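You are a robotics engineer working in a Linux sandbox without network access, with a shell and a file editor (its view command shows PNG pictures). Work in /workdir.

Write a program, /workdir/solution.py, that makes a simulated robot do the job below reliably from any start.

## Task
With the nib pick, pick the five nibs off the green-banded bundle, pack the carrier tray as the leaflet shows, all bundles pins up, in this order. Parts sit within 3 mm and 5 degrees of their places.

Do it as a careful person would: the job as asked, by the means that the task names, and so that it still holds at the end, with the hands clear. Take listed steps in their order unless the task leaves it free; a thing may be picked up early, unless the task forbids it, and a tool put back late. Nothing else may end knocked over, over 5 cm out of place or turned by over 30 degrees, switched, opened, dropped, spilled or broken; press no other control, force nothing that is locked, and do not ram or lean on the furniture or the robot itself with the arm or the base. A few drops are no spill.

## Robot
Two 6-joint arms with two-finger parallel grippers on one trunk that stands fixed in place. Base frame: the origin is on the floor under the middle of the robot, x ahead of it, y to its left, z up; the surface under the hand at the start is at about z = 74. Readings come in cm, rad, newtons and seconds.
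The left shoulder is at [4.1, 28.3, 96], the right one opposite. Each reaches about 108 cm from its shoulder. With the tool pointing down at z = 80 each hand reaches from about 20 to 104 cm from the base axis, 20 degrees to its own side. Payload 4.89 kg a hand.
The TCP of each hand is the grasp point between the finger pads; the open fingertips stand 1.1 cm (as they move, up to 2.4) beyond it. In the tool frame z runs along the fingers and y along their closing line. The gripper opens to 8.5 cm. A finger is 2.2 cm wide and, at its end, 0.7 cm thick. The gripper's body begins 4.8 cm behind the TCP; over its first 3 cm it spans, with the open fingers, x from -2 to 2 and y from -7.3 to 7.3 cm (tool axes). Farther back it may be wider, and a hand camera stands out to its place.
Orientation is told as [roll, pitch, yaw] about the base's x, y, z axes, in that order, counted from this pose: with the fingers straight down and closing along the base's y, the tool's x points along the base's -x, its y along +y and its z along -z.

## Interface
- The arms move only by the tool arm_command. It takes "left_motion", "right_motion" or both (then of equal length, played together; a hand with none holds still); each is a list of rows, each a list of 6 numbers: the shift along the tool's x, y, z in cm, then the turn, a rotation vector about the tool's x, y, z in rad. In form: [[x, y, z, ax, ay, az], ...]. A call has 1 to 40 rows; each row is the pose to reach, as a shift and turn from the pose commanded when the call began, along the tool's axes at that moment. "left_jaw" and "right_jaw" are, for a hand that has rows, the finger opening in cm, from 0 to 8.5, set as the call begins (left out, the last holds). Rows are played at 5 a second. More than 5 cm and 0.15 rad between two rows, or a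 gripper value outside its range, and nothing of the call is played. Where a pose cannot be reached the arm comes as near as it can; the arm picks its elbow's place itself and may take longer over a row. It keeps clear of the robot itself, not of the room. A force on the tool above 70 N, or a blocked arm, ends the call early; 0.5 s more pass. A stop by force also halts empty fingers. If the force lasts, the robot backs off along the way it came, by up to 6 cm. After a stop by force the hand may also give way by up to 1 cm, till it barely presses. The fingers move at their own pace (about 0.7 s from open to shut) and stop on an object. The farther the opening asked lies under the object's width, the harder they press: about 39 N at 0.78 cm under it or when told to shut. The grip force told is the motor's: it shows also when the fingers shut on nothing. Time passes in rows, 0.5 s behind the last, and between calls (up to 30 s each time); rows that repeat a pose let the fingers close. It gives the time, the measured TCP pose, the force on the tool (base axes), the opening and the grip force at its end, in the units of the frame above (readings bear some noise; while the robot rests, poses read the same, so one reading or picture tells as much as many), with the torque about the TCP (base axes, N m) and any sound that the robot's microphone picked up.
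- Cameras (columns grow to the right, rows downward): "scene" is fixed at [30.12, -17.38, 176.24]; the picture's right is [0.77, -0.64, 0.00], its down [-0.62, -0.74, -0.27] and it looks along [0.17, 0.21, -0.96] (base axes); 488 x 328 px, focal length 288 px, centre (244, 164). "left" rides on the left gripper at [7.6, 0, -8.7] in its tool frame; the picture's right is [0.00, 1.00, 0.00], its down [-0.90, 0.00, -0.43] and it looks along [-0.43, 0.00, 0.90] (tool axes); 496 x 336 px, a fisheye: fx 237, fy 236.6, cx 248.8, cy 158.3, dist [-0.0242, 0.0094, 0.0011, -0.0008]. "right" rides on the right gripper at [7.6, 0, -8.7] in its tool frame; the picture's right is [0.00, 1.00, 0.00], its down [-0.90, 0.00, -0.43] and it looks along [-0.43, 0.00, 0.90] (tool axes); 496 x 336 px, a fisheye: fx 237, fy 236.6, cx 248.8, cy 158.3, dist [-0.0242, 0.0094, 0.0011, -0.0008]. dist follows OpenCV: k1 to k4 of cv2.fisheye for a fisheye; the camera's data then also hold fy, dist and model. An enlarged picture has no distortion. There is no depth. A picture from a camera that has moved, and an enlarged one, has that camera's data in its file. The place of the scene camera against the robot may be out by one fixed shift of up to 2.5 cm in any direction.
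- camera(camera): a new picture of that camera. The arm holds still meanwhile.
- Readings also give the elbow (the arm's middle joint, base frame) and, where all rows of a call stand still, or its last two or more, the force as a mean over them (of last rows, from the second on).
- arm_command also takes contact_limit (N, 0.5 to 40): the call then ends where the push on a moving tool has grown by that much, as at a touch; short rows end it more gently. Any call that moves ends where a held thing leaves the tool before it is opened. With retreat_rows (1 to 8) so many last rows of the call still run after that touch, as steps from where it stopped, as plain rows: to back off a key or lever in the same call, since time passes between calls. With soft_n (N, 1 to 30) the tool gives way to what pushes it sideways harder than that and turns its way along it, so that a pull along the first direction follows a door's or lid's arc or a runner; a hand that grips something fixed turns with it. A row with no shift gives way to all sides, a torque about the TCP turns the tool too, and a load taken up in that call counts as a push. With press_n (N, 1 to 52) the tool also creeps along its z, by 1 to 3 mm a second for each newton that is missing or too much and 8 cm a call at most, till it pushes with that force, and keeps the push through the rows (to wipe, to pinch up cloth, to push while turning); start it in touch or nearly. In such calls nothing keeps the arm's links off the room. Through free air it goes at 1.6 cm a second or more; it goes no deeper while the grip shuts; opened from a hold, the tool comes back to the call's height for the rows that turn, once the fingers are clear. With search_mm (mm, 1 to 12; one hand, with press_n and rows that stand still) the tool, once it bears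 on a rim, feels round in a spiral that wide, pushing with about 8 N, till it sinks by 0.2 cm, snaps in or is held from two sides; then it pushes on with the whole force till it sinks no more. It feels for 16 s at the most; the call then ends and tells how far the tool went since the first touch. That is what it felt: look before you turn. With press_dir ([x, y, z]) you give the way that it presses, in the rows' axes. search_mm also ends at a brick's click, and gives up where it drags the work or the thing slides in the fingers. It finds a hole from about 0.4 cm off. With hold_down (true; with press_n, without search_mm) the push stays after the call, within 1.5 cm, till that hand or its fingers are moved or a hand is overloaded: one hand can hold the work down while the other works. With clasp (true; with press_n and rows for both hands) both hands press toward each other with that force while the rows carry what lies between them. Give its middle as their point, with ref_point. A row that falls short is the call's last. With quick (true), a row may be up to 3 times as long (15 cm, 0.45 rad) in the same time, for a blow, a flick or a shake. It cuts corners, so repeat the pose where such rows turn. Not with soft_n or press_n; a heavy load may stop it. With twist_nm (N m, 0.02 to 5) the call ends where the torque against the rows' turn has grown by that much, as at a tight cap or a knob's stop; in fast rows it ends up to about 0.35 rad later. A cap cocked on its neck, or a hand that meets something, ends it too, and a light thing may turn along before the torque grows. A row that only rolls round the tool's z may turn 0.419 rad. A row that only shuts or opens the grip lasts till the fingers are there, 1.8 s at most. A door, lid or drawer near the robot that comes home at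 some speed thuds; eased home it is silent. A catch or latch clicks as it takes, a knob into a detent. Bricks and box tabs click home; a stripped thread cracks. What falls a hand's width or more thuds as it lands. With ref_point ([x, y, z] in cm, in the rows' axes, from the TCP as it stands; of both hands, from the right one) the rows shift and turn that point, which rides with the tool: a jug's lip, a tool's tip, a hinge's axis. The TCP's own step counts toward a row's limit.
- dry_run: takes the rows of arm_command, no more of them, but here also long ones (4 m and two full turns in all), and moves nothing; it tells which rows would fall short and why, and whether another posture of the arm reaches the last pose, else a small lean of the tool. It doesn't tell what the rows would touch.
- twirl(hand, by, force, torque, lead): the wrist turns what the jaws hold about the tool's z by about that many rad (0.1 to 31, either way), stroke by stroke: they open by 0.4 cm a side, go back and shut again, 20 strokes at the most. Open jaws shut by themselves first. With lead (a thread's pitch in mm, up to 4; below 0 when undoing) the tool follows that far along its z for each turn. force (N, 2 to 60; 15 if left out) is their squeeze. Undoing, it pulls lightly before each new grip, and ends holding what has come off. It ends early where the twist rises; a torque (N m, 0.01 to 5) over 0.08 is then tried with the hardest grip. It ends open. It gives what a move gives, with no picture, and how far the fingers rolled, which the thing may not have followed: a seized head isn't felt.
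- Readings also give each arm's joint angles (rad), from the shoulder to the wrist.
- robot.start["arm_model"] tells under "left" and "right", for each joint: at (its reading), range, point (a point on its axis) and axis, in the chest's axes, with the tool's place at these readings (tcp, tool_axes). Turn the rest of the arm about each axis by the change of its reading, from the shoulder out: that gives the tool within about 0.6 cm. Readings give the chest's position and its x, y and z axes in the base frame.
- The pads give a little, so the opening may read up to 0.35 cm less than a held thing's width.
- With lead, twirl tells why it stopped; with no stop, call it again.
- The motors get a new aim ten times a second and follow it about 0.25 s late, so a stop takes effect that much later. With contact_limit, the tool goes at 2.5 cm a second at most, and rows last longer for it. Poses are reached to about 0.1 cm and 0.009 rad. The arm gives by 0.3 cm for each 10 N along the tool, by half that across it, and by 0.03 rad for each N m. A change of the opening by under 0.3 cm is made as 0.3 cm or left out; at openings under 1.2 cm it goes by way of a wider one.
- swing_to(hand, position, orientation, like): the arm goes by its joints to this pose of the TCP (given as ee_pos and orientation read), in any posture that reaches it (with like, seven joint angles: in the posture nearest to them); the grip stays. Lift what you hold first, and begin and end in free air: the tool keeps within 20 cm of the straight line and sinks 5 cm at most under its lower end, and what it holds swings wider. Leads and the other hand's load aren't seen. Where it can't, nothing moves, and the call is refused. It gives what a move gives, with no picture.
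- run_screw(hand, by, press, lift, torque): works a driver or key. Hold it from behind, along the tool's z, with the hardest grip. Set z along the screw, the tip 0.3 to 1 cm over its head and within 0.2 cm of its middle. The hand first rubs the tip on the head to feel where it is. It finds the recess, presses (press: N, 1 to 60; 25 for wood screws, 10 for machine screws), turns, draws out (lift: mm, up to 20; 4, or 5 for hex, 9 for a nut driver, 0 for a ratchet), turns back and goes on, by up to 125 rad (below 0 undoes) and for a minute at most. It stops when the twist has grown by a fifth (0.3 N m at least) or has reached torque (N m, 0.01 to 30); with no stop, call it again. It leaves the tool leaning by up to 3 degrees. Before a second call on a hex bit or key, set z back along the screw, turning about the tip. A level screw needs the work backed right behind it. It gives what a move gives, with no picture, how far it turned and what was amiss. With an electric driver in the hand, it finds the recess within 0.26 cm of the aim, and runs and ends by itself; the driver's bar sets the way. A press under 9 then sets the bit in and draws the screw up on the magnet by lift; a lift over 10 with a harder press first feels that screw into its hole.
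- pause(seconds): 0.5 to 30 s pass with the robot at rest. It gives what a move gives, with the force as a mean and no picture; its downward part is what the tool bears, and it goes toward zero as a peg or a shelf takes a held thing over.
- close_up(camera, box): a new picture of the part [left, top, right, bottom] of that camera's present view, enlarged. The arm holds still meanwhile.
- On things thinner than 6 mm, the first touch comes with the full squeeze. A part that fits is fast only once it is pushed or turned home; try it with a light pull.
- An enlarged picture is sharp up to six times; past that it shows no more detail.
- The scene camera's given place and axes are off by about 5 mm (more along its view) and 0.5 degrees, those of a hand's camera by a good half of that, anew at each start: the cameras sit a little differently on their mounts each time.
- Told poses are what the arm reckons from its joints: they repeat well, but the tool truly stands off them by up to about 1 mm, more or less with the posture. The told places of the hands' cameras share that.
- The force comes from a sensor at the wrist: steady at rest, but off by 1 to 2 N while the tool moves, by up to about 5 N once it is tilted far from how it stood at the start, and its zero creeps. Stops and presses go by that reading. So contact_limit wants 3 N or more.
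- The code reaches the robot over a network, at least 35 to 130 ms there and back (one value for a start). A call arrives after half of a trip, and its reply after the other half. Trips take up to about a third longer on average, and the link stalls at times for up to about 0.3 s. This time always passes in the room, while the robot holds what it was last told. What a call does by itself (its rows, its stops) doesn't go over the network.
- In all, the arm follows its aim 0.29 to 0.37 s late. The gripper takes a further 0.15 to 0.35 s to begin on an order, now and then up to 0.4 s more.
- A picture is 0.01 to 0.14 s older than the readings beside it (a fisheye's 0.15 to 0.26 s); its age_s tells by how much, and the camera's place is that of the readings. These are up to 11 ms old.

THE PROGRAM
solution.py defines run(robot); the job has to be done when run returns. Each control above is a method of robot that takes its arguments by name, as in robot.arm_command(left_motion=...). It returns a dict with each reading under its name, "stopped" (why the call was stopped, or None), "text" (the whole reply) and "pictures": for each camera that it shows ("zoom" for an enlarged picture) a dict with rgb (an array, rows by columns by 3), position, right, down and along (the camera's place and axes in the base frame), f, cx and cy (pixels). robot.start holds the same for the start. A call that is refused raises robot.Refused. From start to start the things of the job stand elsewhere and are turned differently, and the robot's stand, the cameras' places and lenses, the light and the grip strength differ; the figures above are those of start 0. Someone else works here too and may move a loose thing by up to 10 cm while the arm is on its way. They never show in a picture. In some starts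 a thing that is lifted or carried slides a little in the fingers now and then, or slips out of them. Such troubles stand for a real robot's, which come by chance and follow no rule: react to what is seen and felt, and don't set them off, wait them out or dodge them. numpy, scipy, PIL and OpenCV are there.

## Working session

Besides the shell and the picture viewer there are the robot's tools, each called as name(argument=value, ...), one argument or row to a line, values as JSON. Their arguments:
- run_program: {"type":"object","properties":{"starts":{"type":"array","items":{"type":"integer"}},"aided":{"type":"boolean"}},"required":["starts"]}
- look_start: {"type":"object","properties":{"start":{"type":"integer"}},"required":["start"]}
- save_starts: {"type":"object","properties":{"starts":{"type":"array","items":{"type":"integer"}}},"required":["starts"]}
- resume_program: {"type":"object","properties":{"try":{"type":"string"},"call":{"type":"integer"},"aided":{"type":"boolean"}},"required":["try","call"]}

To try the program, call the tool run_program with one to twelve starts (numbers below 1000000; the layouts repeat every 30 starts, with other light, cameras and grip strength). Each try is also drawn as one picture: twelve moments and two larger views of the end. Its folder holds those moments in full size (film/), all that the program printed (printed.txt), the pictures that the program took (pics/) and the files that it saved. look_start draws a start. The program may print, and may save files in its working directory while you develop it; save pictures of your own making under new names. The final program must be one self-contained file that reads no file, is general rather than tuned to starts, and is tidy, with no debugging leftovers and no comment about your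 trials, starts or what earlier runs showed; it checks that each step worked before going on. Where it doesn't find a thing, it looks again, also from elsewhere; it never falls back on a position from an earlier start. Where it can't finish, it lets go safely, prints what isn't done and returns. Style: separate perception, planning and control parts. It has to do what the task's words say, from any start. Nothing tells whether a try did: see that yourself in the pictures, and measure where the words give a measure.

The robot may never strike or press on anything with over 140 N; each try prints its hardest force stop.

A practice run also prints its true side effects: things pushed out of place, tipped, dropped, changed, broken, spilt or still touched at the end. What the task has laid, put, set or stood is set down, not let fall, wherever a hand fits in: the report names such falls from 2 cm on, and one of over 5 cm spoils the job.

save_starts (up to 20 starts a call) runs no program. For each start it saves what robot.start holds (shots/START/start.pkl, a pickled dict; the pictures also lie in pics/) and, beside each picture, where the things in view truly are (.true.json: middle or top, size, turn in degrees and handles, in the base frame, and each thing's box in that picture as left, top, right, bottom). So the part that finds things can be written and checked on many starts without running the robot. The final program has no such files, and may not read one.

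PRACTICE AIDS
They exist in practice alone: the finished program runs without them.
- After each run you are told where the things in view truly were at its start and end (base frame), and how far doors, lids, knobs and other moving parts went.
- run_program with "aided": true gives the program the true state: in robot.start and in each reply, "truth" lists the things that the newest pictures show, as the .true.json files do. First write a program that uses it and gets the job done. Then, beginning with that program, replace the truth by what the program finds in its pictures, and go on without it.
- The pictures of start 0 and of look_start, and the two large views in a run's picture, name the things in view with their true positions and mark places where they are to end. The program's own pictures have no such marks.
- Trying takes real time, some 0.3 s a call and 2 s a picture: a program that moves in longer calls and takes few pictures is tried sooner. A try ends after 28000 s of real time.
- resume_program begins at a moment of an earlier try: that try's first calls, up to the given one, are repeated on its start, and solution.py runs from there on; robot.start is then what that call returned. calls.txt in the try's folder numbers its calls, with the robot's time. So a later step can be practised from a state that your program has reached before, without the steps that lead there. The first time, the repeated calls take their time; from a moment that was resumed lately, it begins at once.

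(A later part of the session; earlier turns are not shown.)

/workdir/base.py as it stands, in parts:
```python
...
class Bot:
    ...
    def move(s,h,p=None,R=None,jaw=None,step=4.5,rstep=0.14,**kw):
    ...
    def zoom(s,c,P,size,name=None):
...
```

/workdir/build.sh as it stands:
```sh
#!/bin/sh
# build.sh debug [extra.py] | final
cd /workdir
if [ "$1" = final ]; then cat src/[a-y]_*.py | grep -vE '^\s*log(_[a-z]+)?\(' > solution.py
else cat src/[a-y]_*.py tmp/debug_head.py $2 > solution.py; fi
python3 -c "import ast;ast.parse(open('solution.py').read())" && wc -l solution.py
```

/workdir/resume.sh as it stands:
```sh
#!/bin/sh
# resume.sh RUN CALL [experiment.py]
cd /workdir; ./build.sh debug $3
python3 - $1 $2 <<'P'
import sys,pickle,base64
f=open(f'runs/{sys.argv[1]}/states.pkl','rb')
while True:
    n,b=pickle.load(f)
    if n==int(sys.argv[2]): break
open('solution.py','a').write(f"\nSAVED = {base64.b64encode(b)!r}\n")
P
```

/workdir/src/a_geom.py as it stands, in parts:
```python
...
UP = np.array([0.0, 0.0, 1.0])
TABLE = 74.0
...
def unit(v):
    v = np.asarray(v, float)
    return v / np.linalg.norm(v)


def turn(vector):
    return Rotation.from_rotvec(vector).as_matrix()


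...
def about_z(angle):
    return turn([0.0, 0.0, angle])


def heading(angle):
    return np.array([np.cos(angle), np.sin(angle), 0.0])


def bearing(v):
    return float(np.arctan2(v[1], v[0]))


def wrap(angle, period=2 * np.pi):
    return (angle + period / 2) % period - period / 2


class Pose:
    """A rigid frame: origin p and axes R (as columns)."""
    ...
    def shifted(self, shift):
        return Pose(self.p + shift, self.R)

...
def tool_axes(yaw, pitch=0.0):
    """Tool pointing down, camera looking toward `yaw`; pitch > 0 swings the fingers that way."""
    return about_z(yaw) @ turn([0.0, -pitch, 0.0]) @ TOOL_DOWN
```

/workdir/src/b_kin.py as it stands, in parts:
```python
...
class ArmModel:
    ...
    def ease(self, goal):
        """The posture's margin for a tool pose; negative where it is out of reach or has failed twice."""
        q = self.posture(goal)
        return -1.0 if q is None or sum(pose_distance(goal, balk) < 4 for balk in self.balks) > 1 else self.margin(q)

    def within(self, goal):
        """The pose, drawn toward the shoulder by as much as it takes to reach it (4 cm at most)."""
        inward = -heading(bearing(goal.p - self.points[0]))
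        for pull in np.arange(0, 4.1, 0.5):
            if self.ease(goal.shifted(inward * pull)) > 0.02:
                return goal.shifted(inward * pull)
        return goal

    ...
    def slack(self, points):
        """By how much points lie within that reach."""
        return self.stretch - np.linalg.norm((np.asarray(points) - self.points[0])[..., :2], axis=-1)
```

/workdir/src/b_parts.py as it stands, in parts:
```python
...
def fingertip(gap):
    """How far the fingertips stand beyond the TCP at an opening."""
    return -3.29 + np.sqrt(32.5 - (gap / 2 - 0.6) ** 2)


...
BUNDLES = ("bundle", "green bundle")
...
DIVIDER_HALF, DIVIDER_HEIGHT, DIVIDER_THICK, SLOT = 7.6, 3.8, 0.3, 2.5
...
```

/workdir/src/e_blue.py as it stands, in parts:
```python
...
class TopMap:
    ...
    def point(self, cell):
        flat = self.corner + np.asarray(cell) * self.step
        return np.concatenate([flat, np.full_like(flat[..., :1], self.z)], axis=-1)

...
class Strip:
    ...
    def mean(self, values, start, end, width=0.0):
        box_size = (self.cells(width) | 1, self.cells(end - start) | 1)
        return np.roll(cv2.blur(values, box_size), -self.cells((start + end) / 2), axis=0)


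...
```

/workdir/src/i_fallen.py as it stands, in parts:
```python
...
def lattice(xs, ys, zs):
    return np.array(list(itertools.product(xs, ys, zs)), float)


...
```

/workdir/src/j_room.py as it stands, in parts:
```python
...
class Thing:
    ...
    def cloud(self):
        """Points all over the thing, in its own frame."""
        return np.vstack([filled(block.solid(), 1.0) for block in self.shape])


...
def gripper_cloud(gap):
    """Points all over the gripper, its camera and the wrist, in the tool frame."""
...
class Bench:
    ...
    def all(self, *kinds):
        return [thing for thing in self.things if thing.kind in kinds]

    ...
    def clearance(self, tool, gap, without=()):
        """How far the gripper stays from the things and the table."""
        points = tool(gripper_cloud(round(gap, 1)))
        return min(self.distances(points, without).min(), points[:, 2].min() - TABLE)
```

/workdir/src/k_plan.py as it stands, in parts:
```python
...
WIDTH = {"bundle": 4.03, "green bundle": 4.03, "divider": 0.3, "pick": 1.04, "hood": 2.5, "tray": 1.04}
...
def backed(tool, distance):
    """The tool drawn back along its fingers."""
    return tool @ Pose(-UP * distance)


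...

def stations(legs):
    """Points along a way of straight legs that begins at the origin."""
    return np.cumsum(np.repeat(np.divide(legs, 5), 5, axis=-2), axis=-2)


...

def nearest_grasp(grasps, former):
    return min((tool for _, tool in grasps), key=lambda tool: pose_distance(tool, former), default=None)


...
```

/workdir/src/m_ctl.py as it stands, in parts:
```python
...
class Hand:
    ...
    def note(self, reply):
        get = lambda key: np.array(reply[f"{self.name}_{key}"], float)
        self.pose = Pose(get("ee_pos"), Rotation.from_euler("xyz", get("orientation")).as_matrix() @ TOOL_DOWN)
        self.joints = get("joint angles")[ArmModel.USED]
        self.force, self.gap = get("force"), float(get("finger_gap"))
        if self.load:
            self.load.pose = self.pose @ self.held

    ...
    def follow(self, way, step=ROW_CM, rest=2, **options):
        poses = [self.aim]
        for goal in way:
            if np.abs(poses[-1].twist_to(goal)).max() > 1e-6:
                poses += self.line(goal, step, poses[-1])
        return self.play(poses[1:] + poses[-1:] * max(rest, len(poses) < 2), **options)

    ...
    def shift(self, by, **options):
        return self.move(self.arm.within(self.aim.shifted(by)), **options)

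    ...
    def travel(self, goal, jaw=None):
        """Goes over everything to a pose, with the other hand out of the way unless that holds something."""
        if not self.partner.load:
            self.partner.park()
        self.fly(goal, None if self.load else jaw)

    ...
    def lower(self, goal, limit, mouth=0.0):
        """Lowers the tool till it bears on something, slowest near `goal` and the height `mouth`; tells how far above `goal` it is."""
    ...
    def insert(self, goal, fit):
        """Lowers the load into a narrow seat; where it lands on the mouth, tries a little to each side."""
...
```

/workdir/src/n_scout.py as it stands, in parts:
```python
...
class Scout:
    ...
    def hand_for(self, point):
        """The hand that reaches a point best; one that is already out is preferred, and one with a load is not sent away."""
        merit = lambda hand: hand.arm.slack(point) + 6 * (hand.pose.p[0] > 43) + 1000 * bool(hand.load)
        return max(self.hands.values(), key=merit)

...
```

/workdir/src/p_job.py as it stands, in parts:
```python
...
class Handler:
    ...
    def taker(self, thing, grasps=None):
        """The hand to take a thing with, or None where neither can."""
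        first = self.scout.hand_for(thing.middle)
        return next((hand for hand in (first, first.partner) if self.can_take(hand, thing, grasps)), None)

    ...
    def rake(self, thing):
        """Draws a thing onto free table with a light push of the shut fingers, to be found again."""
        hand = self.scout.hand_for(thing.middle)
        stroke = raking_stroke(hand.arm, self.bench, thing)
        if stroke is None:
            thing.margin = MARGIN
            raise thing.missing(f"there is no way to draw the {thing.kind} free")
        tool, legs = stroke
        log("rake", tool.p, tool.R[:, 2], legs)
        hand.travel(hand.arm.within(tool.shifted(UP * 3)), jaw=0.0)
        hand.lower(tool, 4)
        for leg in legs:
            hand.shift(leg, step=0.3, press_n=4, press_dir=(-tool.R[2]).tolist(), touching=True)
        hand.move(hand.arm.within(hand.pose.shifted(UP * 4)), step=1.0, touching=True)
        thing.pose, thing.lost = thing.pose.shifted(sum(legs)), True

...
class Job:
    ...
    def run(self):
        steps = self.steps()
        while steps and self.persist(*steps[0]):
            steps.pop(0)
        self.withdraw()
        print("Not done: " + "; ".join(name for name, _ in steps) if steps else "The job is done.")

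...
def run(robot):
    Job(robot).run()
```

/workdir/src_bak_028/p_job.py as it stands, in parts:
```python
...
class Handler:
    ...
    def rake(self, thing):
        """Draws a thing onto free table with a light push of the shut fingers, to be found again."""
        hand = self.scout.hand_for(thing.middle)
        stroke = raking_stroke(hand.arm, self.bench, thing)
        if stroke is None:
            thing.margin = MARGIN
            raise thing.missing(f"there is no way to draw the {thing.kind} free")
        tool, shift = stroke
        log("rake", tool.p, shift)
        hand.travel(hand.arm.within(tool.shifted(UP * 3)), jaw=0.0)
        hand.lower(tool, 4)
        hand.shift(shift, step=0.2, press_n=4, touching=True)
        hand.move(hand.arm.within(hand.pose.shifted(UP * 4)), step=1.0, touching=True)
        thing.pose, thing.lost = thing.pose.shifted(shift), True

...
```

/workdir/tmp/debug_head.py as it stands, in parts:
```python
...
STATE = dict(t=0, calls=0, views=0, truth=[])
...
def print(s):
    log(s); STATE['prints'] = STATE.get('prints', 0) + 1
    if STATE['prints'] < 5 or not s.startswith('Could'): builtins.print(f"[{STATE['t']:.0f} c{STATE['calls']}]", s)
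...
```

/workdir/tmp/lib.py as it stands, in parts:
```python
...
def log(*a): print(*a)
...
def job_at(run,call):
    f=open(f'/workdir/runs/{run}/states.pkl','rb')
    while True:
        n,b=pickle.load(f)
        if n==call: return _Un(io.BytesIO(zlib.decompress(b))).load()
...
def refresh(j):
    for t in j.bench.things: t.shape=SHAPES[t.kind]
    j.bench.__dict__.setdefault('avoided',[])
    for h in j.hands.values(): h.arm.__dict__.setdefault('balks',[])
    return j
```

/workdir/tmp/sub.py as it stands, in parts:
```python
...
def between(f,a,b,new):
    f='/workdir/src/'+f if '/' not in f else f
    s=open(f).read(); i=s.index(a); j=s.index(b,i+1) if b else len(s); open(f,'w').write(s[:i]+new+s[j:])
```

resume_program(
  try="031_start216",
  call=360,
  aided=true,
)

```text
start 216: the program ran to its end; ended at 2910 s after 433 calls; force stops 0; side effects: none; picture: runs/032_start216/film.png
truly, at the start (base frame, cm): nib pick middle [68.0, -6.2, 75.7], turned -90.0 degrees; green-banded bundle middle [67.7, 8.8, 76.0], turned 161.0 degrees; carrier tray middle [82.3, 2.3, 76.2], turned -87.0 degrees; slotted divider middle [86.9, 24.0, 76.3], turned -90.0 degrees; slotted divider middle [100.6, 23.6, 75.9], turned -79.0 degrees; slotted divider middle [93.7, 24.0, 76.3], turned -90.0 degrees; slotted divider middle [97.1, 24.0, 76.3], turned -90.0 degrees; picked tube bundle middle [69.4, 34.4, 76.3], turned -81.0 degrees; picked tube bundle middle [77.1, 35.0, 77.7], turned -46.0 degrees; picked tube bundle middle [70.2, 24.0, 76.3], turned 86.0 degrees; picked tube bundle middle [77.9, 24.6, 76.3], turned -88.0 degrees; picked tube bundle middle [67.8, -24.3, 77.7], turned 73.0 degrees; picked tube bundle middle [75.6,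 -23.8, 76.3], turned 96.0 degrees; picked tube bundle middle [68.5, -34.6, 76.3], turned -84.0 degrees; picked tube bundle middle [76.3, -34.2, 77.7], turned -167.0 degrees; dust hood middle [94.7, -18.8, 77.2], turned -173.0 degrees
truly, at the end (base frame, cm): nib pick middle [68.1, -6.1, 75.7], turned -89.0 degrees; green-banded bundle middle [66.4, 11.1, 77.4], turned 120.0 degrees; carrier tray middle [79.3, 2.5, 76.2], turned -87.0 degrees; slotted divider middle [79.4, 0.0, 76.3], turned 3.0 degrees; slotted divider middle [103.2, 24.2, 74.1], turned -79.0 degrees; slotted divider middle [93.7, 24.0, 76.3], turned -90.0 degrees; slotted divider middle [97.1, 24.0, 76.3], turned -90.0 degrees; picked tube bundle middle [69.4, 34.4, 76.3], turned -81.0 degrees; picked tube bundle middle [77.1, 35.0, 77.7], turned -46.0 degrees; picked tube bundle middle [70.2, 24.0, 76.3], turned 86.0 degrees; picked tube bundle middle [77.9, 24.6, 76.3], turned -88.0 degrees; picked tube bundle middle [67.8, -24.3, 77.7], turned 73.0 degrees; picked tube bundle middle [75.6, -23.8, 76.3], turned 96.0 degrees; picked tube bundle middle [68.5, -34.6, 76.3], turned -84.0 degrees; picked tube bundle middle [76.3, -34.2, 77.7], turned -167.0 degrees; dust hood middle [94.7, -18.8, 77.2], turned -173.0 degrees
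[765 c18] Could not yet fit the dividers: the divider had to be drawn free.
[1002 c64] Could not yet fit the dividers: the divider had to be drawn free.
[1240 c110] Could not yet fit the dividers: the divider had to be drawn free.
[1479 c156] Could not yet fit the dividers: the divider had to be drawn free.
[2910 c433] Not done: fit the dividers; put the green bundle in the middle; pack the eight other bundles; fit the hood; leave the pick on its rest
[2910 c433] real 2679 cpu 1658
```

```bash
cd /workdir; grep -v fallen runs/032_start216/log.txt | cut -c1-250 | sed -n 1,22p; cat tmp/x1.py; sed -n 366,384p runs/032_start216/calls.txt; grep -l "drawn free" runs/0[12]*/log.txt
```

```text
[0 c0 v0] STEP pick the nibs off the green bundle
[692 c8 v4] round divider LEVEL [103.2  24.1  74.1] t90 (err 0.06 t90) STEREO [103.2  24.1  74.3] t94 (err 0.16 t90) [103.2  24.1  74.3] t94 (err 0.17 t90)
[692 c8 v4] divider votes 0.8 [97.186 24.074 76.1  ]
[692 c8 v4] divider votes 0.75 [93.749 23.913 76.1  ]
[692 c8 v4] round divider LEVEL [103.2  24.1  74.1] t90 (err 0.06 t90) [97.2 24.1 76.1] t180 (err 0.23 t180) [93.7 23.9 76.1] t180 (err 0.22 t180) STEREO
[692 c8 v4] looked for divider [98.207 21.532 76.   ] 0.0 [([103.2, 24.1, 74.1], 0), ([97.2, 24.1, 76.1], 0), ([93.8, 24.0, 76.1], 0)]
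[730 c11 v5] refit pick 0.99
[730 c11 v5]   seen pick [68.09 -6.12 75.7 ] change [0.02 0.07 0.  ] [0. 0. 0.] vs truth [-0.01 -0.02  0.  ] yaw 90.5/-89.0 tilt 0.0/0
[730 c11 v5] STEP fit the dividers
[730 c11 v5] rake [102.48   24.22   76.723] [ 0.291 -0.054 -0.955] [array([-1.91 , 10.833,  0.   ]), array([-8.426,  7.071,  0.   ])]
[745 c15 v5]    reply left stopped in row 13 (left hand): CONTACT [-0.127  0.245 -0.836] [ 0.  -0.5  2.4] 0.0 []
[765 c18 v5] Could not yet fit the dividers: the divider had to be drawn free.
[765 c18 v5]   at persist:2723 > pack_dividers:2808 > stand_up:2518 > take:2426
[777 c26 v9] round divider LEVEL STEREO
[777 c26 v9] round divider LEVEL STEREO
[777 c26 v9] looked for divider [92.835 41.996 76.   ] 0.0 []
[817 c34 v13] round divider LEVEL STEREO
[817 c34 v13] round divider LEVEL STEREO
[817 c34 v13] looked for divider [100.835  41.996  76.   ] 0.0 []
[858 c42 v17] round divider LEVEL STEREO
[858 c42 v17] round divider LEVEL STEREO
[858 c42 v17] looked for divider [92.835 49.996 76.   ] 0.0 []
def experiment(job):
    steps = job.steps()[2:3]; job.steps = lambda: steps; STATE['job'] = None; job.run()
366 689.3 s close_up
367 691.5 s arm_command
368 691.6 s close_up
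369 725.8 s arm_command
370 729.6 s arm_command
371 729.6 s close_up
372 734.3 s arm_command
373 738.9 s arm_command
374 742.2 s arm_command
375 745.4 s arm_command
376 754.0 s arm_command
377 762.5 s arm_command
378 764.7 s arm_command
379 768.7 s arm_command
380 768.8 s close_up
381 772.5 s arm_command
382 772.6 s close_up
383 774.9 s arm_command
384 774.9 s close_up
runs/026_start35/log.txt
runs/027_start112/log.txt
```

```bash
cd /workdir && grep -n -A6 "^def tool_axes" src/*.py; grep -A8 " rake " runs/026_start35/log.txt runs/027_start112/log.txt | grep -v fallen | cut -c1-260; cat > tmp/x2.py <<'E'
def experiment(job):
    STATE['job'] = None
    hand = job.hands['left']; hand.load = None
    hand.note(hand.robot.start); hand.aim = hand.pose
    def where():
        hand.zoom(hand.pose.p - UP*2, 20)
        t = max([t for t in STATE['truth'] if t['name'] == 'slotted divider' and t['centre'][2] < 75], key=lambda t: t['centre'][0])
        builtins.print('  div', t['centre'], t['yaw'], 'tip', hand.pose(UP*fingertip(0.0)), hand.force)
        return np.array(t['centre'])
    spot = np.array([103.2, 24.1, 74.3])
    for press in (4, 10):
        out = bearing(spot - hand.arm.points[0]); lean = 0.3
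        tool = backed(Pose(spot + UP * lean, turn(heading(out - np.pi/2) * lean) @ tool_axes(out)), fingertip(0.0))
        builtins.print(press, hand.arm.ease(tool), job.bench.clearance(tool.shifted(UP*.2), 0.0))
        hand.travel(hand.arm.within(tool.shifted(UP * 3)), jaw=0.0)
        builtins.print(hand.lower(tool, 4)); where()
        for k in range(2):
            builtins.print(hand.shift(np.array([-0.3, 1.6, 0]), step=0.3, press_n=press, press_dir=(-tool.R[2]).tolist(), touching=True)); c = where()
        hand.move(hand.arm.within(hand.pose.shifted(UP * 4)), step=1.0, touching=True)
        spot[:2] = c[:2]
E
./resume.sh 031_start216 360 tmp/x2.py
```

```text
src/a_geom.py:125:def tool_axes(yaw, pitch=0.0):
src/a_geom.py-126-    """Tool pointing down, camera looking toward `yaw`; pitch > 0 swings the fingers that way."""
src/a_geom.py-127-    return about_z(yaw) @ turn([0.0, -pitch, 0.0]) @ TOOL_DOWN
runs/026_start35/log.txt:[1275 c8 v4] rake [78.137 -6.917 80.394] [-3.195  2.406  0.   ]
runs/026_start35/log.txt-[1299 c10 v4]    reply right stopped in row 13 (right hand): CONTACT [ 0.044  0.013 -0.836] [0.1 0.2 0.8] 0.0 []
runs/026_start35/log.txt-[1306 c12 v4] Could not yet pack the eight other bundles: the bundle had to be drawn free.
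runs/026_start35/log.txt-[1306 c12 v4]   at persist:2666 > pack_bundles:2791 > pack_bundle:2765 > stand_up:2461 > bring_near:2401 > take:2371
runs/026_start35/log.txt-[1318 c20 v8] round bundle LEVEL [78.1 -6.9 76. ] t90 (err 0.56 t90) STEREO [77.8 -6.7 75.9] t88 (err 0.11 t90) [75.3  1.9 77.1] t177 (err 0.70 t0)
runs/026_start35/log.txt-[1318 c20 v8] level 1 perched []
--
runs/026_start35/log.txt:[1318 c20 v8] rake [77.795 -6.667 80.394] [-3.138  2.48   0.   ]
runs/026_start35/log.txt-[1341 c22 v8]    reply right stopped in row 13 (right hand): CONTACT [ 0.024  0.168 -0.826] [0.4 0.6 0.3] 0.0 []
runs/026_start35/log.txt-[1348 c24 v8] Could not yet pack the eight other bundles: the bundle had to be drawn free.
runs/026_start35/log.txt-[1348 c24 v8]   at persist:2666 > pack_bundles:2791 > pack_bundle:2765 > stand_up:2461 > bring_near:2401 > take:2371
--
runs/027_start112/log.txt:[512 c260 v67] rake [89.259 32.449 77.665] [-0.016 -6.     0.   ]
runs/027_start112/log.txt-[551 c263 v67]    reply left stopped in row 10 (left hand): CONTACT [-0.051 -0.021 -1.265] [ 1.1 -0.5  0. ] 0.0 []
runs/027_start112/log.txt-[560 c265 v67] Could not yet fit the dividers: the divider had to be drawn free.
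runs/027_start112/log.txt-[560 c265 v67]   at persist:2665 > restore_order:2688 > straighten:2440 > take:2371
runs/027_start112/log.txt-[579 c273 v71] round divider LEVEL STEREO [89.3 32.1 75.2] t56 (err 0.12 t55) [89.3 32.1 75.2] t56 (err 0.12 t55)
runs/027_start112/log.txt-[579 c273 v71] level 0 perched []
runs/027_start112/log.txt-[579 c273 v71] looked for divider [89.243 26.449 76.   ] 0.0 [([89.3, 32.1, 75.2], 1)]
2971 solution.py
```

resume_program(
  try="031_start216",
  call=360,
  aided=true,
)

```text
start 216: the program ran to its end; ended at 712 s after 18 calls; force stops 0; side effects: none; picture: runs/033_start216/film.png
truly, at the start (base frame, cm): nib pick middle [68.0, -6.2, 75.7], turned -90.0 degrees; green-banded bundle middle [67.7, 8.8, 76.0], turned 161.0 degrees; carrier tray middle [82.3, 2.3, 76.2], turned -87.0 degrees; slotted divider middle [86.9, 24.0, 76.3], turned -90.0 degrees; slotted divider middle [100.6, 23.6, 75.9], turned -79.0 degrees; slotted divider middle [93.7, 24.0, 76.3], turned -90.0 degrees; slotted divider middle [97.1, 24.0, 76.3], turned -90.0 degrees; picked tube bundle middle [69.4, 34.4, 76.3], turned -81.0 degrees; picked tube bundle middle [77.1, 35.0, 77.7], turned -46.0 degrees; picked tube bundle middle [70.2, 24.0, 76.3], turned 86.0 degrees; picked tube bundle middle [77.9, 24.6, 76.3], turned -88.0 degrees; picked tube bundle middle [67.8, -24.3, 77.7], turned 73.0 degrees; picked tube bundle middle [75.6, -23.8, 76.3], turned 96.0 degrees; picked tube bundle middle [68.5, -34.6, 76.3], turned -84.0 degrees; picked tube bundle middle [76.3, -34.2, 77.7], turned -167.0 degrees; dust hood middle [94.7, -18.8, 77.2], turned -173.0 degrees
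truly, at the end (base frame, cm): nib pick middle [68.1, -6.1, 75.7], turned -89.0 degrees; green-banded bundle middle [66.4, 11.1, 77.4], turned 120.0 degrees; carrier tray middle [79.3, 2.5, 76.2], turned -87.0 degrees; slotted divider middle [79.4, 0.0, 76.3], turned 3.0 degrees; slotted divider middle [103.2, 24.1, 74.1], turned -79.0 degrees; slotted divider middle [93.7, 24.0, 76.3], turned -90.0 degrees; slotted divider middle [97.1, 24.0, 76.3], turned -90.0 degrees; picked tube bundle middle [69.4, 34.4, 76.3], turned -81.0 degrees; picked tube bundle middle [77.1, 35.0, 77.7], turned -46.0 degrees; picked tube bundle middle [70.2, 24.0, 76.3], turned 86.0 degrees; picked tube bundle middle [77.9, 24.6, 76.3], turned -88.0 degrees; picked tube bundle middle [67.8, -24.3, 77.7], turned 73.0 degrees; picked tube bundle middle [75.6, -23.8, 76.3], turned 96.0 degrees; picked tube bundle middle [68.5, -34.6, 76.3], turned -84.0 degrees; picked tube bundle middle [76.3, -34.2, 77.7], turned -167.0 degrees; dust hood middle [94.7, -18.8, 77.2], turned -173.0 degrees
4 0.13310421621119414 0.4749277726725154
0.01704898685864009
  div [103.2, 24.1, 74.1] -79.0 tip [103.151  24.071  74.617] [-0.3  0.   1.9]
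None
  div [103.2, 24.1, 74.1] -79.0 tip [102.88   25.677  74.627] [-0.7 -2.1  3.2]
None
  div [103.2, 24.1, 74.1] -79.0 tip [102.521  27.308  74.627] [ 0.2 -2.   3.8]
10 0.13310421621119414 0.4749277726725154
0.01704898685864009
  div [103.2, 24.1, 74.1] -79.0 tip [103.131  24.121  74.617] [0.1 0.  2.7]
None
  div [103.2, 24.1, 74.1] -79.0 tip [102.935  25.457  74.612] [-1.  -5.9 10.9]
None
  div [103.2, 24.1, 74.1] -79.0 tip [102.625  27.027  74.602] [ 0.5 -5.   9.8]
[712 c18] real 26 cpu 1
```

```bash
cd /workdir && python3 - <<'E'
import sys; sys.path.insert(0,'tmp'); from sub import *
between('src/k_plan.py','def stations(','def nearest_grasp','''def sliding_shifts(arm, bench, thing, body, angles):
    """Level shifts with which to begin a way of one or two legs that slides a thing's points onto free table in reach; the best first."""
    steps = np.arange(-33, 33.1, 1.0)
    bodies = body + lattice(steps, steps, [0]).reshape(len(steps), len(steps), 1, 3)
    distances = np.minimum(bench.distances(bodies, [thing]), bodies[..., 0] - bench.front)
    worth = np.minimum(distances.min(axis=-1), 2.5) + np.minimum(arm.slack(bodies.mean(axis=-2)), 1.0)
    legs = [heading(angle) * far for angle in angles for far in (4, 6, 8, 12, 16)]
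    ways = np.array(list(itertools.product(legs, [np.zeros(3)] + legs)))
    stations = np.cumsum(np.repeat(ways / 8, 8, axis=1), axis=1)
    along = lambda values: ndimage.map_coordinates(values, np.moveaxis(stations[..., :2] - steps[0], -1, 0), order=1)
    overlaps = along(np.mean(distances < 0, axis=-1)).reshape(len(ways), 2, -1).mean(axis=-1)
    costs = np.sum(np.linalg.norm(ways, axis=-1) * ([0.1, 0.11] + 4 * overlaps), axis=1) - along(worth)[:, -1]
    return [legs[index] for index in np.argsort(costs.reshape(len(legs), -1).min(axis=1))]


def resting_on(spot, axes):
    """The tool pose in which the lowest part of the shut fingertips rests on a point."""
    points = gripper_cloud(0.0) @ axes.T
    lowest = points[:, 2].min()
    return Pose(spot - [*points[points[:, 2] < lowest + 0.25, :2].mean(axis=0), lowest], axes)


def raking_lines(arm, bench, thing, yaw):
    """Where to set the fingertips and how to shift them: on top of a thing, or behind a flat divider, which would not follow."""
    pose, spot = thing.pose, thing.middle + UP * WIDTH[thing.kind] / 2
    if thing.kind == "divider":
        edge = pose.R[:, 2] * np.sign(pose.R[2, 2])
        spot, pose = pose.p + edge * DIVIDER_HEIGHT / 2 * (edge[2] > 0.85), Pose(pose.p, about_z(yaw) @ turn([np.pi / 2, 0, 0]))
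    body, pushed = pose(thing.cloud()), spot[2] < TABLE + 0.6
    angles = yaw + np.radians((0, 70, 90, 110, 180, 250, 270, 290) if pushed else range(0, 360, 20))
    for shift in sliding_shifts(arm, bench, thing, body + UP * (TABLE + 0.15 - body[:, 2].min()), angles):
        if pushed:
            behind = 1.8 + (DIVIDER_HALF if abs(unit(shift) @ heading(yaw)) > 0.9 else DIVIDER_HEIGHT / 2)
            yield np.array([*spot[:2], TABLE]) - unit(shift) * behind, shift + unit(shift)
        else:
            yield spot, shift


def raking_stroke(arm, bench, thing):
    """A pose of the tool with shut fingers, and the level shift that draws a thing toward free table; or None."""
    yaw, across = bearing(thing.pose.R[:, 2 if thing.kind in BUNDLES else 0]), heading(bearing(thing.middle - arm.points[0]) - np.pi / 2)
    lines = list(raking_lines(arm, bench, thing, yaw))
    for room, (spot, shift), lean, quarters in itertools.product((0.3, -0.1), lines, (0, 0.15, 0.3, 0.45, 0.6), (0, 2, 1, 3)):
        tool = resting_on(spot, turn(across * lean) @ tool_axes(yaw + quarters * np.pi / 2))
        stroke = (tool.shifted(shift * share + UP * 0.35) for share in np.linspace(0, 1, 9))
        if all(bench.clearance(step, 0.0, [thing]) > room and arm.ease(step) > 0.05 for step in stroke):
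            return tool, shift
    return None


''')
sub('src/p_job.py','''        tool, legs = stroke
        log("rake", tool.p, tool.R[:, 2], legs)''','''        tool, shift = stroke
        log("rake", tool.p, tool.R[:, 2], shift)''')
sub('src/p_job.py','''        for leg in legs:
            hand.shift(leg, step=0.3, press_n=4, press_dir=(-tool.R[2]).tolist(), touching=True)
''','''        hand.shift(shift, step=0.3, press_n=4, press_dir=(-tool.R[2]).tolist(), touching=True)
''')
sub('src/p_job.py','thing.pose.shifted(sum(legs)), True','thing.pose.shifted(shift * 0.7), True')
E
cat > tmp/r1.py <<'E'
import sys,time; sys.path.insert(0,'tmp')
from lib import *
import lib
job=refresh(job_at('031_start216',368))
b=job.bench
th=[t for t in b.all('divider') if t.pose.p[0]>102][0]; arm=job.hands['left'].arm
rng=np.random.default_rng(0); base=th.pose
for k in range(14):
    if k:
        while True:
            th.pose=Pose([rng.uniform(88,105),rng.uniform(5,35),74.15],about_z(rng.uniform(0,6.3))@base.R)
            if b.distances(th.pose(th.cloud()),[th]).min()>0 and not job.handler.taker(th): break
    print('START',th.pose.p.round(1),round(np.degrees(bearing(th.pose.R[:,0]))))
    for i in range(5):
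        if job.handler.taker(th): print('  OK',i); break
        t0=time.time(); r=raking_stroke(job.scout.hand_for(th.middle).arm,b,th); print('  ',r and (r[0].p.round(1),r[0].R[:,2].round(2),r[1].round(1)),round(time.time()-t0,1))
        if not r: break
        th.pose=th.pose.shifted(r[1]-unit(r[1]))
E
python3 tmp/r1.py; cat src/b_kin.py | sed -n 30,90p
```

```text
START [103.2  24.1  74.1] -79
   (array([104.5,  15. ,  76.7]), array([ 0.56, -0.1 , -0.83]), array([-3.3, 16.7,  0. ])) 1.5
   (array([103.5,  39. ,  76.5]), array([ 0.3 , -0.01, -0.96]), array([-6.9,  1.1,  0. ])) 1.0
  OK 2
START [103.9  29.5  74.2] -78
   (array([105.4,  20.4,  76.7]), array([ 0.56, -0.07, -0.83]), array([-2.7, 12.7,  0. ])) 1.4
   (array([104.6,  40.8,  76.5]), array([ 0.43, -0.  , -0.9 ]), array([-8.9,  1.2,  0. ])) 1.0
  OK 2
START [103.8  34.   74.2] -74
   (array([105.9,  25.1,  76.7]), array([ 0.56, -0.05, -0.83]), array([-2.5,  8.6,  0. ])) 1.2
   (array([104.8,  41.2,  76.6]), array([ 0.43, -0.  , -0.9 ]), array([-9. ,  0.6,  0. ])) 1.4
  OK 2
START [102.7  34.4  74.2] -93
   (array([101.7,  25.1,  76.5]), array([ 0.29, -0.02, -0.96]), array([0.3, 5. , 0. ])) 1.3
   (array([105.8,  37. ,  76.5]), array([ 0.43, -0.02, -0.9 ]), array([-6.4,  2.8,  0. ])) 1.2
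  OK 2
START [100.9  20.4  74.2] -104
   (array([98.8, 11.2, 76.6]), array([ 0.29, -0.07, -0.96]), array([ 4. , 16.5,  0. ])) 1.4
   (array([106.9,  33.9,  76.5]), array([ 0.56, -0.03, -0.83]), array([-10.8,   7.2,   0. ])) 1.2
  OK 2
START [99.1 13.2 74.2] 175
   (array([89.9, 14.1, 76.5]), array([ 0.14, -0.04, -0.99]), array([ 5. , -0.5,  0. ])) 1.6
   (array([104.2,  16.4,  76.5]), array([ 0.42, -0.13, -0.9 ]), array([-2.1, -4.5,  0. ])) 1.6
   (array([101.9,   5.9,  76.7]), array([ 0.53, -0.18, -0.83]), array([-1.3,  4.8,  0. ])) 1.4
   (array([101.8,  16.6,  76.7]), array([ 0.42, -0.13, -0.9 ]), array([-2.1, -4.5,  0. ])) 1.5
  OK 4
START [96.9  7.7 74.2] -84
   (array([100.2,   7.7,  76.6]), array([ 0.41, -0.15, -0.9 ]), array([-5. , -0.5,  0. ])) 1.3
  OK 1
START [97.7  5.2 74.2] -160
   (array([99. ,  2.2, 76.7]), array([ 0.4 , -0.16, -0.9 ]), array([-2.4,  6.6,  0. ])) 1.4
  OK 1
START [100.3   7.6  74.2] 64
   (array([103.3,   7.5,  76.4]), array([ 0.53, -0.19, -0.83]), array([-7. ,  0.8,  0. ])) 1.3
   (array([97.4,  7. , 76.5]), array([ 0.28, -0.11, -0.96]), array([-4.5,  2.2,  0. ])) 1.5
  OK 2
START [102.8  19.2  74.2] -109
   (array([99.5, 10.3, 76.7]), array([ 0.42, -0.1 , -0.9 ]), array([ 5.7, 16. ,  0. ])) 1.5
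   (array([104.7,  25.8,  76.6]), array([ 0.43, -0.03, -0.9 ]), array([1.7, 4.7, 0. ])) 1.5
   (array([105.8,  29.8,  76.5]), array([ 0.56, -0.02, -0.83]), array([1.7, 4.7, 0. ])) 1.7
   (array([107.1,  33.5,  76.5]), array([ 0.56, -0.  , -0.83]), array([1.7, 4.7, 0. ])) 1.4
   None 4.3
START [101.7  19.7  74.2] -82
   (array([102.6,  10.5,  76.7]), array([ 0.55, -0.13, -0.83]), array([-1. ,  6.9,  0. ])) 1.5
   (array([102.1,  16.5,  76.7]), array([ 0.43, -0.07, -0.9 ]), array([-0.7,  5. ,  0. ])) 1.4
   (array([101.8,  20.4,  76.6]), array([ 0.29, -0.04, -0.96]), array([-1.8, 12.9,  0. ])) 1.2
   (array([102. ,  40.5,  76.5]), array([ 0.3 , -0.  , -0.96]), array([-6.8,  1.5,  0. ])) 1.0
  OK 4
START [102.3  17.7  74.2] -85
   (array([101.3,  26.9,  76.6]), array([ 0.29, -0.07, -0.96]), array([ 0.6, -7. ,  0. ])) 1.3
   (array([105.5,  12.9,  76.6]), array([ 0.54, -0.17, -0.83]), array([-8.2, -3.8,  0. ])) 1.4
   (array([98.6,  9.6, 76.6]), array([ 0.28, -0.1 , -0.96]), array([-6.4, -2.9,  0. ])) 1.4
  OK 3
START [97.7  7.8 74.2] 62
   (array([100.5,   6.3,  76.5]), array([ 0.41, -0.15, -0.9 ]), array([-4.4,  2.3,  0. ])) 1.4
   (array([97.6,  9.5, 76.5]), array([ 0.28, -0.1 , -0.96]), array([-5. ,  0.7,  0. ])) 1.3
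  OK 2
START [94.  10.1 74.2] 62
   (array([97.4, 10. , 76.5]), array([ 0.28, -0.1 , -0.96]), array([-5. ,  0.7,  0. ])) 1.5
  OK 1
        """Joint angles near `seed` that reach `goal`, or None."""
        q = np.array(seed, float)
        for _ in range(rounds):
            tool, points, axes = self.chain(q)
            miss = np.r_[(goal.p - tool.p) / 30, turn_vector(goal.R @ tool.R.T)]
            if np.abs(miss).max() < 1e-3:
                return q
            J = np.vstack([np.cross(axes, tool.p - points).T / 30, axes.T])
            step = np.linalg.solve(J.T @ J + 1e-4 * np.eye(6), J.T @ miss)
            q += step / max(1.0, np.abs(step).max() / 0.5)
            q[2] = max(q[2], 0.05)
        return None

    def margin(self, q):
        """How far, in rad, a posture stays from joint limits, a straight or folded elbow and a flat wrist."""
        return min((q - self.limits[:, 0]).min(), (self.limits[:, 1] - q).min(),
                   q[2] - 0.22, 2.76 - q[2], q[4] - 0.25, np.pi - 0.25 - q[4])

    def posture(self, goal):
        """The working posture (elbow up, wrist unflipped) for a tool pose, or None."""
        wrist = goal.p - 24.2 * goal.R[:, 2] - self.points[0]
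        reach = np.hypot(wrist[0], wrist[1])
        if reach > 96:
            return None
        seed = np.array([0.0, 0.4, 1.5, 1.9, np.pi / 2, 0.0])
        plain = self.chain(seed)[0]
        seed[0] = wrap(bearing(wrist) - bearing(plain.p - self.points[0])) * self.axes[0, 2]
        plain, _, axes = self.chain(seed)
        roll = Rotation.from_matrix(plain.R.T @ goal.R).as_quat()
        seed[5] = wrap(2 * np.arctan2(roll[2], roll[3])) * np.sign(axes[5] @ plain.R[:, 2])
        q = self.solve(goal, seed)
        if q is not None:
            q[5] = wrap(q[5])
        return q

    def ease(self, goal):
        """The posture's margin for a tool pose; negative where it is out of reach or has failed twice."""
        q = self.posture(goal)
        return -1.0 if q is None or sum(pose_distance(goal, balk) < 4 for balk in self.balks) > 1 else self.margin(q)

    def within(self, goal):
        """The pose, drawn toward the shoulder by as much as it takes to reach it (4 cm at most)."""
        inward = -heading(bearing(goal.p - self.points[0]))
        for pull in np.arange(0, 4.1, 0.5):
            if self.ease(goal.shifted(inward * pull)) > 0.02:
                return goal.shifted(inward * pull)
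        return goal

    def stretch(self):
        """How far from the shoulder's axis the tool can work pointing straight down."""
        ahead = lambda r: Pose([self.points[0, 0] + r, self.points[0, 1], TABLE + 15], tool_axes(0))
        return max(r for r in np.arange(70, 110, 0.5) if self.ease(ahead(r)) > 0.12)

    def slack(self, points):
        """By how much points lie within that reach."""
        return self.stretch - np.linalg.norm((np.asarray(points) - self.points[0])[..., :2], axis=-1)
```

```bash
cd /workdir && python3 - <<'E'
import sys; sys.path.insert(0,'tmp'); from sub import *
sub('src/k_plan.py','''    yaw, across = bearing(thing.pose.R[:, 2 if thing.kind in BUNDLES else 0]), heading(bearing(thing.middle - arm.points[0]) - np.pi / 2)
    lines = list(raking_lines(arm, bench, thing, yaw))
''','''    yaw, outward = bearing(thing.pose.R[:, 2 if thing.kind in BUNDLES else 0]), bearing(thing.middle - arm.points[0])
    lines, square = list(raking_lines(arm, bench, thing, yaw)), outward + wrap(yaw - outward, np.pi / 2)
''')
sub('src/k_plan.py','''turn(across * lean) @ tool_axes(yaw + quarters * np.pi / 2))
        stroke''','''turn(heading(outward - np.pi / 2) * lean) @ tool_axes(square + quarters * np.pi / 2))
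        stroke''')
E
cat > tmp/x1.py <<'E'
def experiment(job):
    steps = job.steps()[2:3]; job.steps = lambda: steps; STATE['job'] = None; job.ATTEMPTS = 5; job.run()
E
./resume.sh 031_start216 360 tmp/x1.py
```

```text
2964 solution.py
```

resume_program(
  try="031_start216",
  call=360,
  aided=true,
)

```text
start 216: the program ran to its end; ended at 1019 s after 116 calls; force stops 0; side effects: none; picture: runs/034_start216/film.png
truly, at the start (base frame, cm): nib pick middle [68.0, -6.2, 75.7], turned -90.0 degrees; green-banded bundle middle [67.7, 8.8, 76.0], turned 161.0 degrees; carrier tray middle [82.3, 2.3, 76.2], turned -87.0 degrees; slotted divider middle [86.9, 24.0, 76.3], turned -90.0 degrees; slotted divider middle [100.6, 23.6, 75.9], turned -79.0 degrees; slotted divider middle [93.7, 24.0, 76.3], turned -90.0 degrees; slotted divider middle [97.1, 24.0, 76.3], turned -90.0 degrees; picked tube bundle middle [69.4, 34.4, 76.3], turned -81.0 degrees; picked tube bundle middle [77.1, 35.0, 77.7], turned -46.0 degrees; picked tube bundle middle [70.2, 24.0, 76.3], turned 86.0 degrees; picked tube bundle middle [77.9, 24.6, 76.3], turned -88.0 degrees; picked tube bundle middle [67.8, -24.3, 77.7], turned 73.0 degrees; picked tube bundle middle [75.6, -23.8, 76.3], turned 96.0 degrees; picked tube bundle middle [68.5, -34.6, 76.3], turned -84.0 degrees; picked tube bundle middle [76.3, -34.2, 77.7], turned -167.0 degrees; dust hood middle [94.7, -18.8, 77.2], turned -173.0 degrees
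truly, at the end (base frame, cm): nib pick middle [68.1, -6.1, 75.7], turned -89.0 degrees; green-banded bundle middle [66.4, 11.1, 77.4], turned 120.0 degrees; carrier tray middle [79.3, 2.5, 76.2], turned -87.0 degrees; slotted divider middle [79.5, 0.0, 76.3], turned 3.0 degrees; slotted divider middle [79.2, 5.0, 76.3], turned -177.0 degrees; slotted divider middle [81.8, 2.6, 76.3], turned -87.0 degrees; slotted divider middle [76.8, 2.3, 76.3], turned -87.0 degrees; picked tube bundle middle [69.4, 34.4, 76.3], turned -81.0 degrees; picked tube bundle middle [77.1, 35.0, 77.7], turned -46.0 degrees; picked tube bundle middle [70.2, 24.0, 76.3], turned 86.0 degrees; picked tube bundle middle [77.9, 24.6, 76.3], turned -88.0 degrees; picked tube bundle middle [67.8, -24.3, 77.7], turned 73.0 degrees; picked tube bundle middle [75.6, -23.8, 76.3], turned 96.0 degrees; picked tube bundle middle [68.5, -34.6, 76.3], turned -84.0 degrees; picked tube bundle middle [76.3, -34.2, 77.7], turned -167.0 degrees; dust hood middle [94.7, -18.8, 77.2], turned -173.0 degrees
[746 c14] Could not yet fit the dividers: the divider had to be drawn free.
[803 c27] Could not yet fit the dividers: the divider had to be drawn free.
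[1019 c116] The job is done.
[1019 c116] real 363 cpu 131
```

```bash
cd /workdir && grep -E "rake|LEVEL.*t90|Could" runs/034_start216/log.txt | cut -c1-220; cp -r src src_bak_034; ./resume.sh 030_start229 211 tmp/x1.py
```

```text
[692 c8 v4] round divider LEVEL [103.2  24.1  74.1] t90 (err 0.06 t90) STEREO [103.2  24.1  74.3] t94 (err 0.19 t90) [103.2  24.1  74.3] t94 (err 0.19 t90)
[692 c8 v4] round divider LEVEL [103.2  24.1  74.1] t90 (err 0.06 t90) [97.2 24.1 76.1] t180 (err 0.24 t180) [93.8 23.9 76.1] t180 (err 0.23 t180) STEREO
[692 c8 v4] rake [104.523  15.     76.686] [ 0.555 -0.102 -0.825] [-3.266 16.683  0.   ]
[746 c14 v4] Could not yet fit the dividers: the divider had to be drawn free.
[758 c22 v8] round divider LEVEL [100.4  39.4  74.1] t90 (err 0.10 t90) STEREO [100.5  39.4  74.1] t93 (err 0.07 t90) [100.5  39.4  74.1] t93 (err 0.07 t90)
[758 c22 v8] round divider LEVEL [100.4  39.4  74.1] t90 (err 0.10 t90) STEREO
[758 c22 v8] rake [104.19   38.895  76.632] [ 0.295 -0.008 -0.955] [-6.882  1.28   0.   ]
[803 c27 v8] Could not yet fit the dividers: the divider had to be drawn free.
[815 c35 v12] round divider LEVEL [95.1 38.8 74.1] t90 (err 0.08 t90) STEREO [95.1 38.8 74.2] t93 (err 0.07 t90) [95.1 38.8 74.2] t93 (err 0.07 t90)
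[815 c35 v12] round divider LEVEL [95.1 38.8 74.1] t90 (err 0.08 t90) STEREO
2964 solution.py
```

resume_program(
  try="030_start229",
  call=211,
  aided=true,
)

```text
start 229: the program ran to its end; ended at 740 s after 116 calls; force stops 0; side effects: none; picture: runs/035_start229/film.png
truly, at the start (base frame, cm): nib pick middle [68.0, -1.2, 75.7], turned -90.0 degrees; green-banded bundle middle [68.4, 13.2, 76.0], turned 160.0 degrees; carrier tray middle [97.4, 0.3, 76.2], turned 1.0 degrees; slotted divider middle [85.6, 27.7, 75.9], turned -90.0 degrees; slotted divider middle [101.8, 26.1, 75.9], turned -107.0 degrees; slotted divider middle [93.7, 29.0, 76.3], turned -90.0 degrees; slotted divider middle [97.1, 29.0, 76.3], turned -90.0 degrees; picked tube bundle middle [69.4, 39.5, 76.3], turned -86.0 degrees; picked tube bundle middle [77.1, 39.5, 77.7], turned -50.0 degrees; picked tube bundle middle [69.3, 29.1, 76.3], turned 81.0 degrees; picked tube bundle middle [77.1, 29.0, 76.3], turned -93.0 degrees; picked tube bundle middle [70.1, -17.9, 77.7], turned 69.0 degrees; picked tube bundle middle [77.9, -17.9, 76.3], turned 92.0 degrees; picked tube bundle middle [70.0, -28.3, 76.3], turned -88.0 degrees; picked tube bundle middle [77.9, -28.3, 77.7], turned -171.0 degrees; dust hood middle [95.3, -22.6, 77.2], turned -88.0 degrees
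truly, at the end (base frame, cm): nib pick middle [68.0, -1.1, 75.7], turned -90.0 degrees; green-banded bundle middle [73.6, 15.2, 77.4], turned -30.0 degrees; carrier tray middle [79.9, 0.4, 76.2], turned 1.0 degrees; slotted divider middle [79.9, -2.1, 76.3], turned 1.0 degrees; slotted divider middle [79.8, 2.9, 76.3], turned -179.0 degrees; slotted divider middle [82.4, 0.4, 76.3], turned -90.0 degrees; slotted divider middle [77.3, 0.4, 76.3], turned -89.0 degrees; picked tube bundle middle [69.4, 39.5, 76.3], turned -86.0 degrees; picked tube bundle middle [77.1, 39.5, 77.7], turned -50.0 degrees; picked tube bundle middle [69.3, 29.1, 76.3], turned 81.0 degrees; picked tube bundle middle [77.1, 29.0, 76.3], turned -93.0 degrees; picked tube bundle middle [70.1, -17.9, 77.7], turned 69.0 degrees; picked tube bundle middle [77.9, -17.9, 76.3], turned 92.0 degrees; picked tube bundle middle [70.0, -28.3, 76.3], turned -88.0 degrees; picked tube bundle middle [77.9, -28.3, 77.7], turned -171.0 degrees; dust hood middle [95.3, -22.6, 77.2], turned -88.0 degrees
[465 c14] Could not yet fit the dividers: the divider had to be drawn free.
[525 c27] Could not yet fit the dividers: the divider had to be drawn free.
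[740 c116] The job is done.
[740 c116] real 361 cpu 124
```

```bash
cd /workdir && ./resume.sh 030_start224 278 tmp/x1.py
```

```text
2964 solution.py
```

resume_program(
  try="030_start224",
  call=278,
  aided=true,
)

```text
start 224: the program ran to its end; ended at 581 s after 9 calls; force stops 0; side effects: none; picture: runs/036_start224/film.png
truly, at the start (base frame, cm): nib pick middle [58.0, 3.8, 75.7], turned -90.0 degrees; green-banded bundle middle [63.0, 16.1, 76.0], turned 176.0 degrees; carrier tray middle [80.3, 13.1, 76.2], turned 179.0 degrees; slotted divider middle [76.9, 34.0, 76.3], turned -90.0 degrees; slotted divider middle [80.3, 34.0, 76.3], turned -90.0 degrees; slotted divider middle [83.7, 34.0, 76.3], turned -90.0 degrees; slotted divider middle [87.1, 34.0, 76.3], turned -90.0 degrees; picked tube bundle middle [57.9, 43.0, 76.3], turned -82.0 degrees; picked tube bundle middle [65.6, 43.6, 77.7], turned -47.0 degrees; picked tube bundle middle [58.5, 32.7, 76.3], turned 85.0 degrees; picked tube bundle middle [66.3, 33.1, 76.3], turned -89.0 degrees; picked tube bundle middle [60.1, -15.6, 77.7], turned 74.0 degrees; picked tube bundle middle [67.9, -15.0, 76.3], turned 97.0 degrees; picked tube bundle middle [60.8, -25.9, 76.3], turned -83.0 degrees; picked tube bundle middle [68.6, -25.4, 77.7], turned -166.0 degrees; dust hood middle [86.6, -11.4, 77.2], turned 96.0 degrees
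truly, at the end (base frame, cm): nib pick middle [57.9, 3.9, 75.7], turned -90.0 degrees; green-banded bundle middle [62.1, 19.7, 77.4], turned -30.0 degrees; carrier tray middle [73.3, 8.8, 76.2], turned 179.0 degrees; slotted divider middle [73.2, 6.3, 76.3], turned -1.0 degrees; slotted divider middle [73.4, 11.3, 76.3], turned -1.0 degrees; slotted divider middle [75.8, 8.8, 76.3], turned -91.0 degrees; slotted divider middle [85.5, 34.7, 77.7], turned -90.0 degrees; picked tube bundle middle [57.9, 43.0, 76.3], turned -82.0 degrees; picked tube bundle middle [65.6, 43.6, 77.7], turned -47.0 degrees; picked tube bundle middle [58.5, 32.7, 76.3], turned 85.0 degrees; picked tube bundle middle [66.3, 33.1, 76.3], turned -89.0 degrees; picked tube bundle middle [60.1, -15.6, 77.7], turned 74.0 degrees; picked tube bundle middle [67.9, -15.0, 76.3], turned 97.0 degrees; picked tube bundle middle [60.8, -25.9, 76.3], turned -83.0 degrees; picked tube bundle middle [68.6, -25.4, 77.7], turned -166.0 degrees; dust hood middle [86.6, -11.4, 77.2], turned 96.0 degrees
[547 c8] Could not yet fit the dividers: Non-positive determinant (left-handed or null coordinate frame) in rotation matrix 0: [[ 0.  0. -0.]
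 [ 0.  0.  0.]
 [ 0.  0.  1.]]..
[547 c8] Could not yet fit the dividers: Non-positive determinant (left-handed or null coordinate frame) in rotation matrix 0: [[ 0.  0. -0.]
 [ 0.  0.  0.]
 [ 0.  0.  1.]]..
[547 c8] Could not yet fit the dividers: Non-positive determinant (left-handed or null coordinate frame) in rotation matrix 0: [[ 0.  0. -0.]
 [ 0.  0.  0.]
 [ 0.  0.  1.]]..
[547 c8] Could not yet fit the dividers: Non-positive determinant (left-handed or null coordinate frame) in rotation matrix 0: [[ 0.  0. -0.]
 [ 0.  0.  0.]
 [ 0.  0.  1.]]..
[581 c9] Not done: fit the dividers
[581 c9] real 63 cpu 39
```

```bash
cd /workdir && grep -n "np.sign(" src/*.py | cut -c1-210; head -12 runs/036_start224/log.txt | cut -c1-200
```

```text
src/b_kin.py:59:        seed[5] = wrap(2 * np.arctan2(roll[2], roll[3])) * np.sign(axes[5] @ plain.R[:, 2])
src/d_fit.py:12:    return normals * np.sign(np.sum(normals * (corners - corners.mean(axis=0))))
src/f_bundle.py:135:    return points, normals * np.sign(np.sum(normals * picture_normals(view, pose, points, outward)))
src/g_divider.py:29:    normals = picture_normals(view, crest, points, np.sign(points) * [0, 1, 0])
src/g_divider.py:40:    normals = picture_normals(view, crest, points, np.sign(points) * [1, 0, 0])
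src/g_divider.py:68:    points = np.array([[x * np.sign(eye[0]), y, z] for y in np.linspace(-0.04, 0.04, 8)])
src/g_divider.py:69:    normals = picture_normals(view, crest, points, [np.sign(eye[0]), 0, 0])
src/g_divider.py:142:    face = pose @ Pose(R=turn([np.sign(pose.R[2, 1]) * -np.pi / 2, 0, 0])) @ Pose(UP * DIVIDER_THICK / 2)
src/i_fallen.py:85:    probes = [probe(log_grey, beside, (np.sign(beside) * SLOT - beside) * [1, 0, 0], 0.2), probe(log_grey, ends, np.sign(ends) * [0.6, 0, 0], 0.2),
src/k_plan.py:100:    face, edge = (pose.R[:, axis] * np.sign(pose.R[2, axis]) for axis in (1, 2))
src/k_plan.py:198:        edge = pose.R[:, 2] * np.sign(pose.R[2, 2])
src/k_plan.py:324:        side = -np.sign(held.R[2, upward])
src/k_plan.py:348:    face, slots = slant * -np.sign(held.R[2, 1]), slant * [1, -1, 1] * (1 if slots_up else -1)
src/p_job.py:216:        tool = Pose(top - axes @ [1.1 * np.sign(-axes[2, 0]) * (abs(axes[2, 0]) > 0.05), 0, fingertip(0.0)], axes)
[0 c0 v0] STEP fit the dividers
[547 c8 v4] round divider LEVEL STEREO
[547 c8 v4] divider votes 0.79 [85.508 34.654 77.6  ]
[547 c8 v4] round divider LEVEL STEREO [85.5 34.7 77.6] t180 (err 0.11 t180)
[547 c8 v4] looked for divider [83.052 27.598 76.   ] 0.0 [([85.5, 34.7, 77.6], 1)]
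[547 c8 v4] Could not yet fit the dividers: Non-positive determinant (left-handed or null coordinate frame) in rotation matrix 0: [[ 0.  0. -0.]
 [ 0.  0.  0.]
 [ 0.  0.  1.]]..
[547 c8 v4]   at persist:2733 > restore_order:2756 > straighten:2507 > take:2435 > taker:2413 > <genexpr>:2413 > can_take:2408 > workable_grasps:1749 > ease:194 > posture:185 > scipy.spatial.transform
[547 c8 v4] Could not yet fit the dividers: Non-positive determinant (left-handed or null coordinate frame) in rotation matrix 0: [[ 0.  0. -0.]
 [ 0.  0.  0.]
 [ 0.  0.  1.]]..
```

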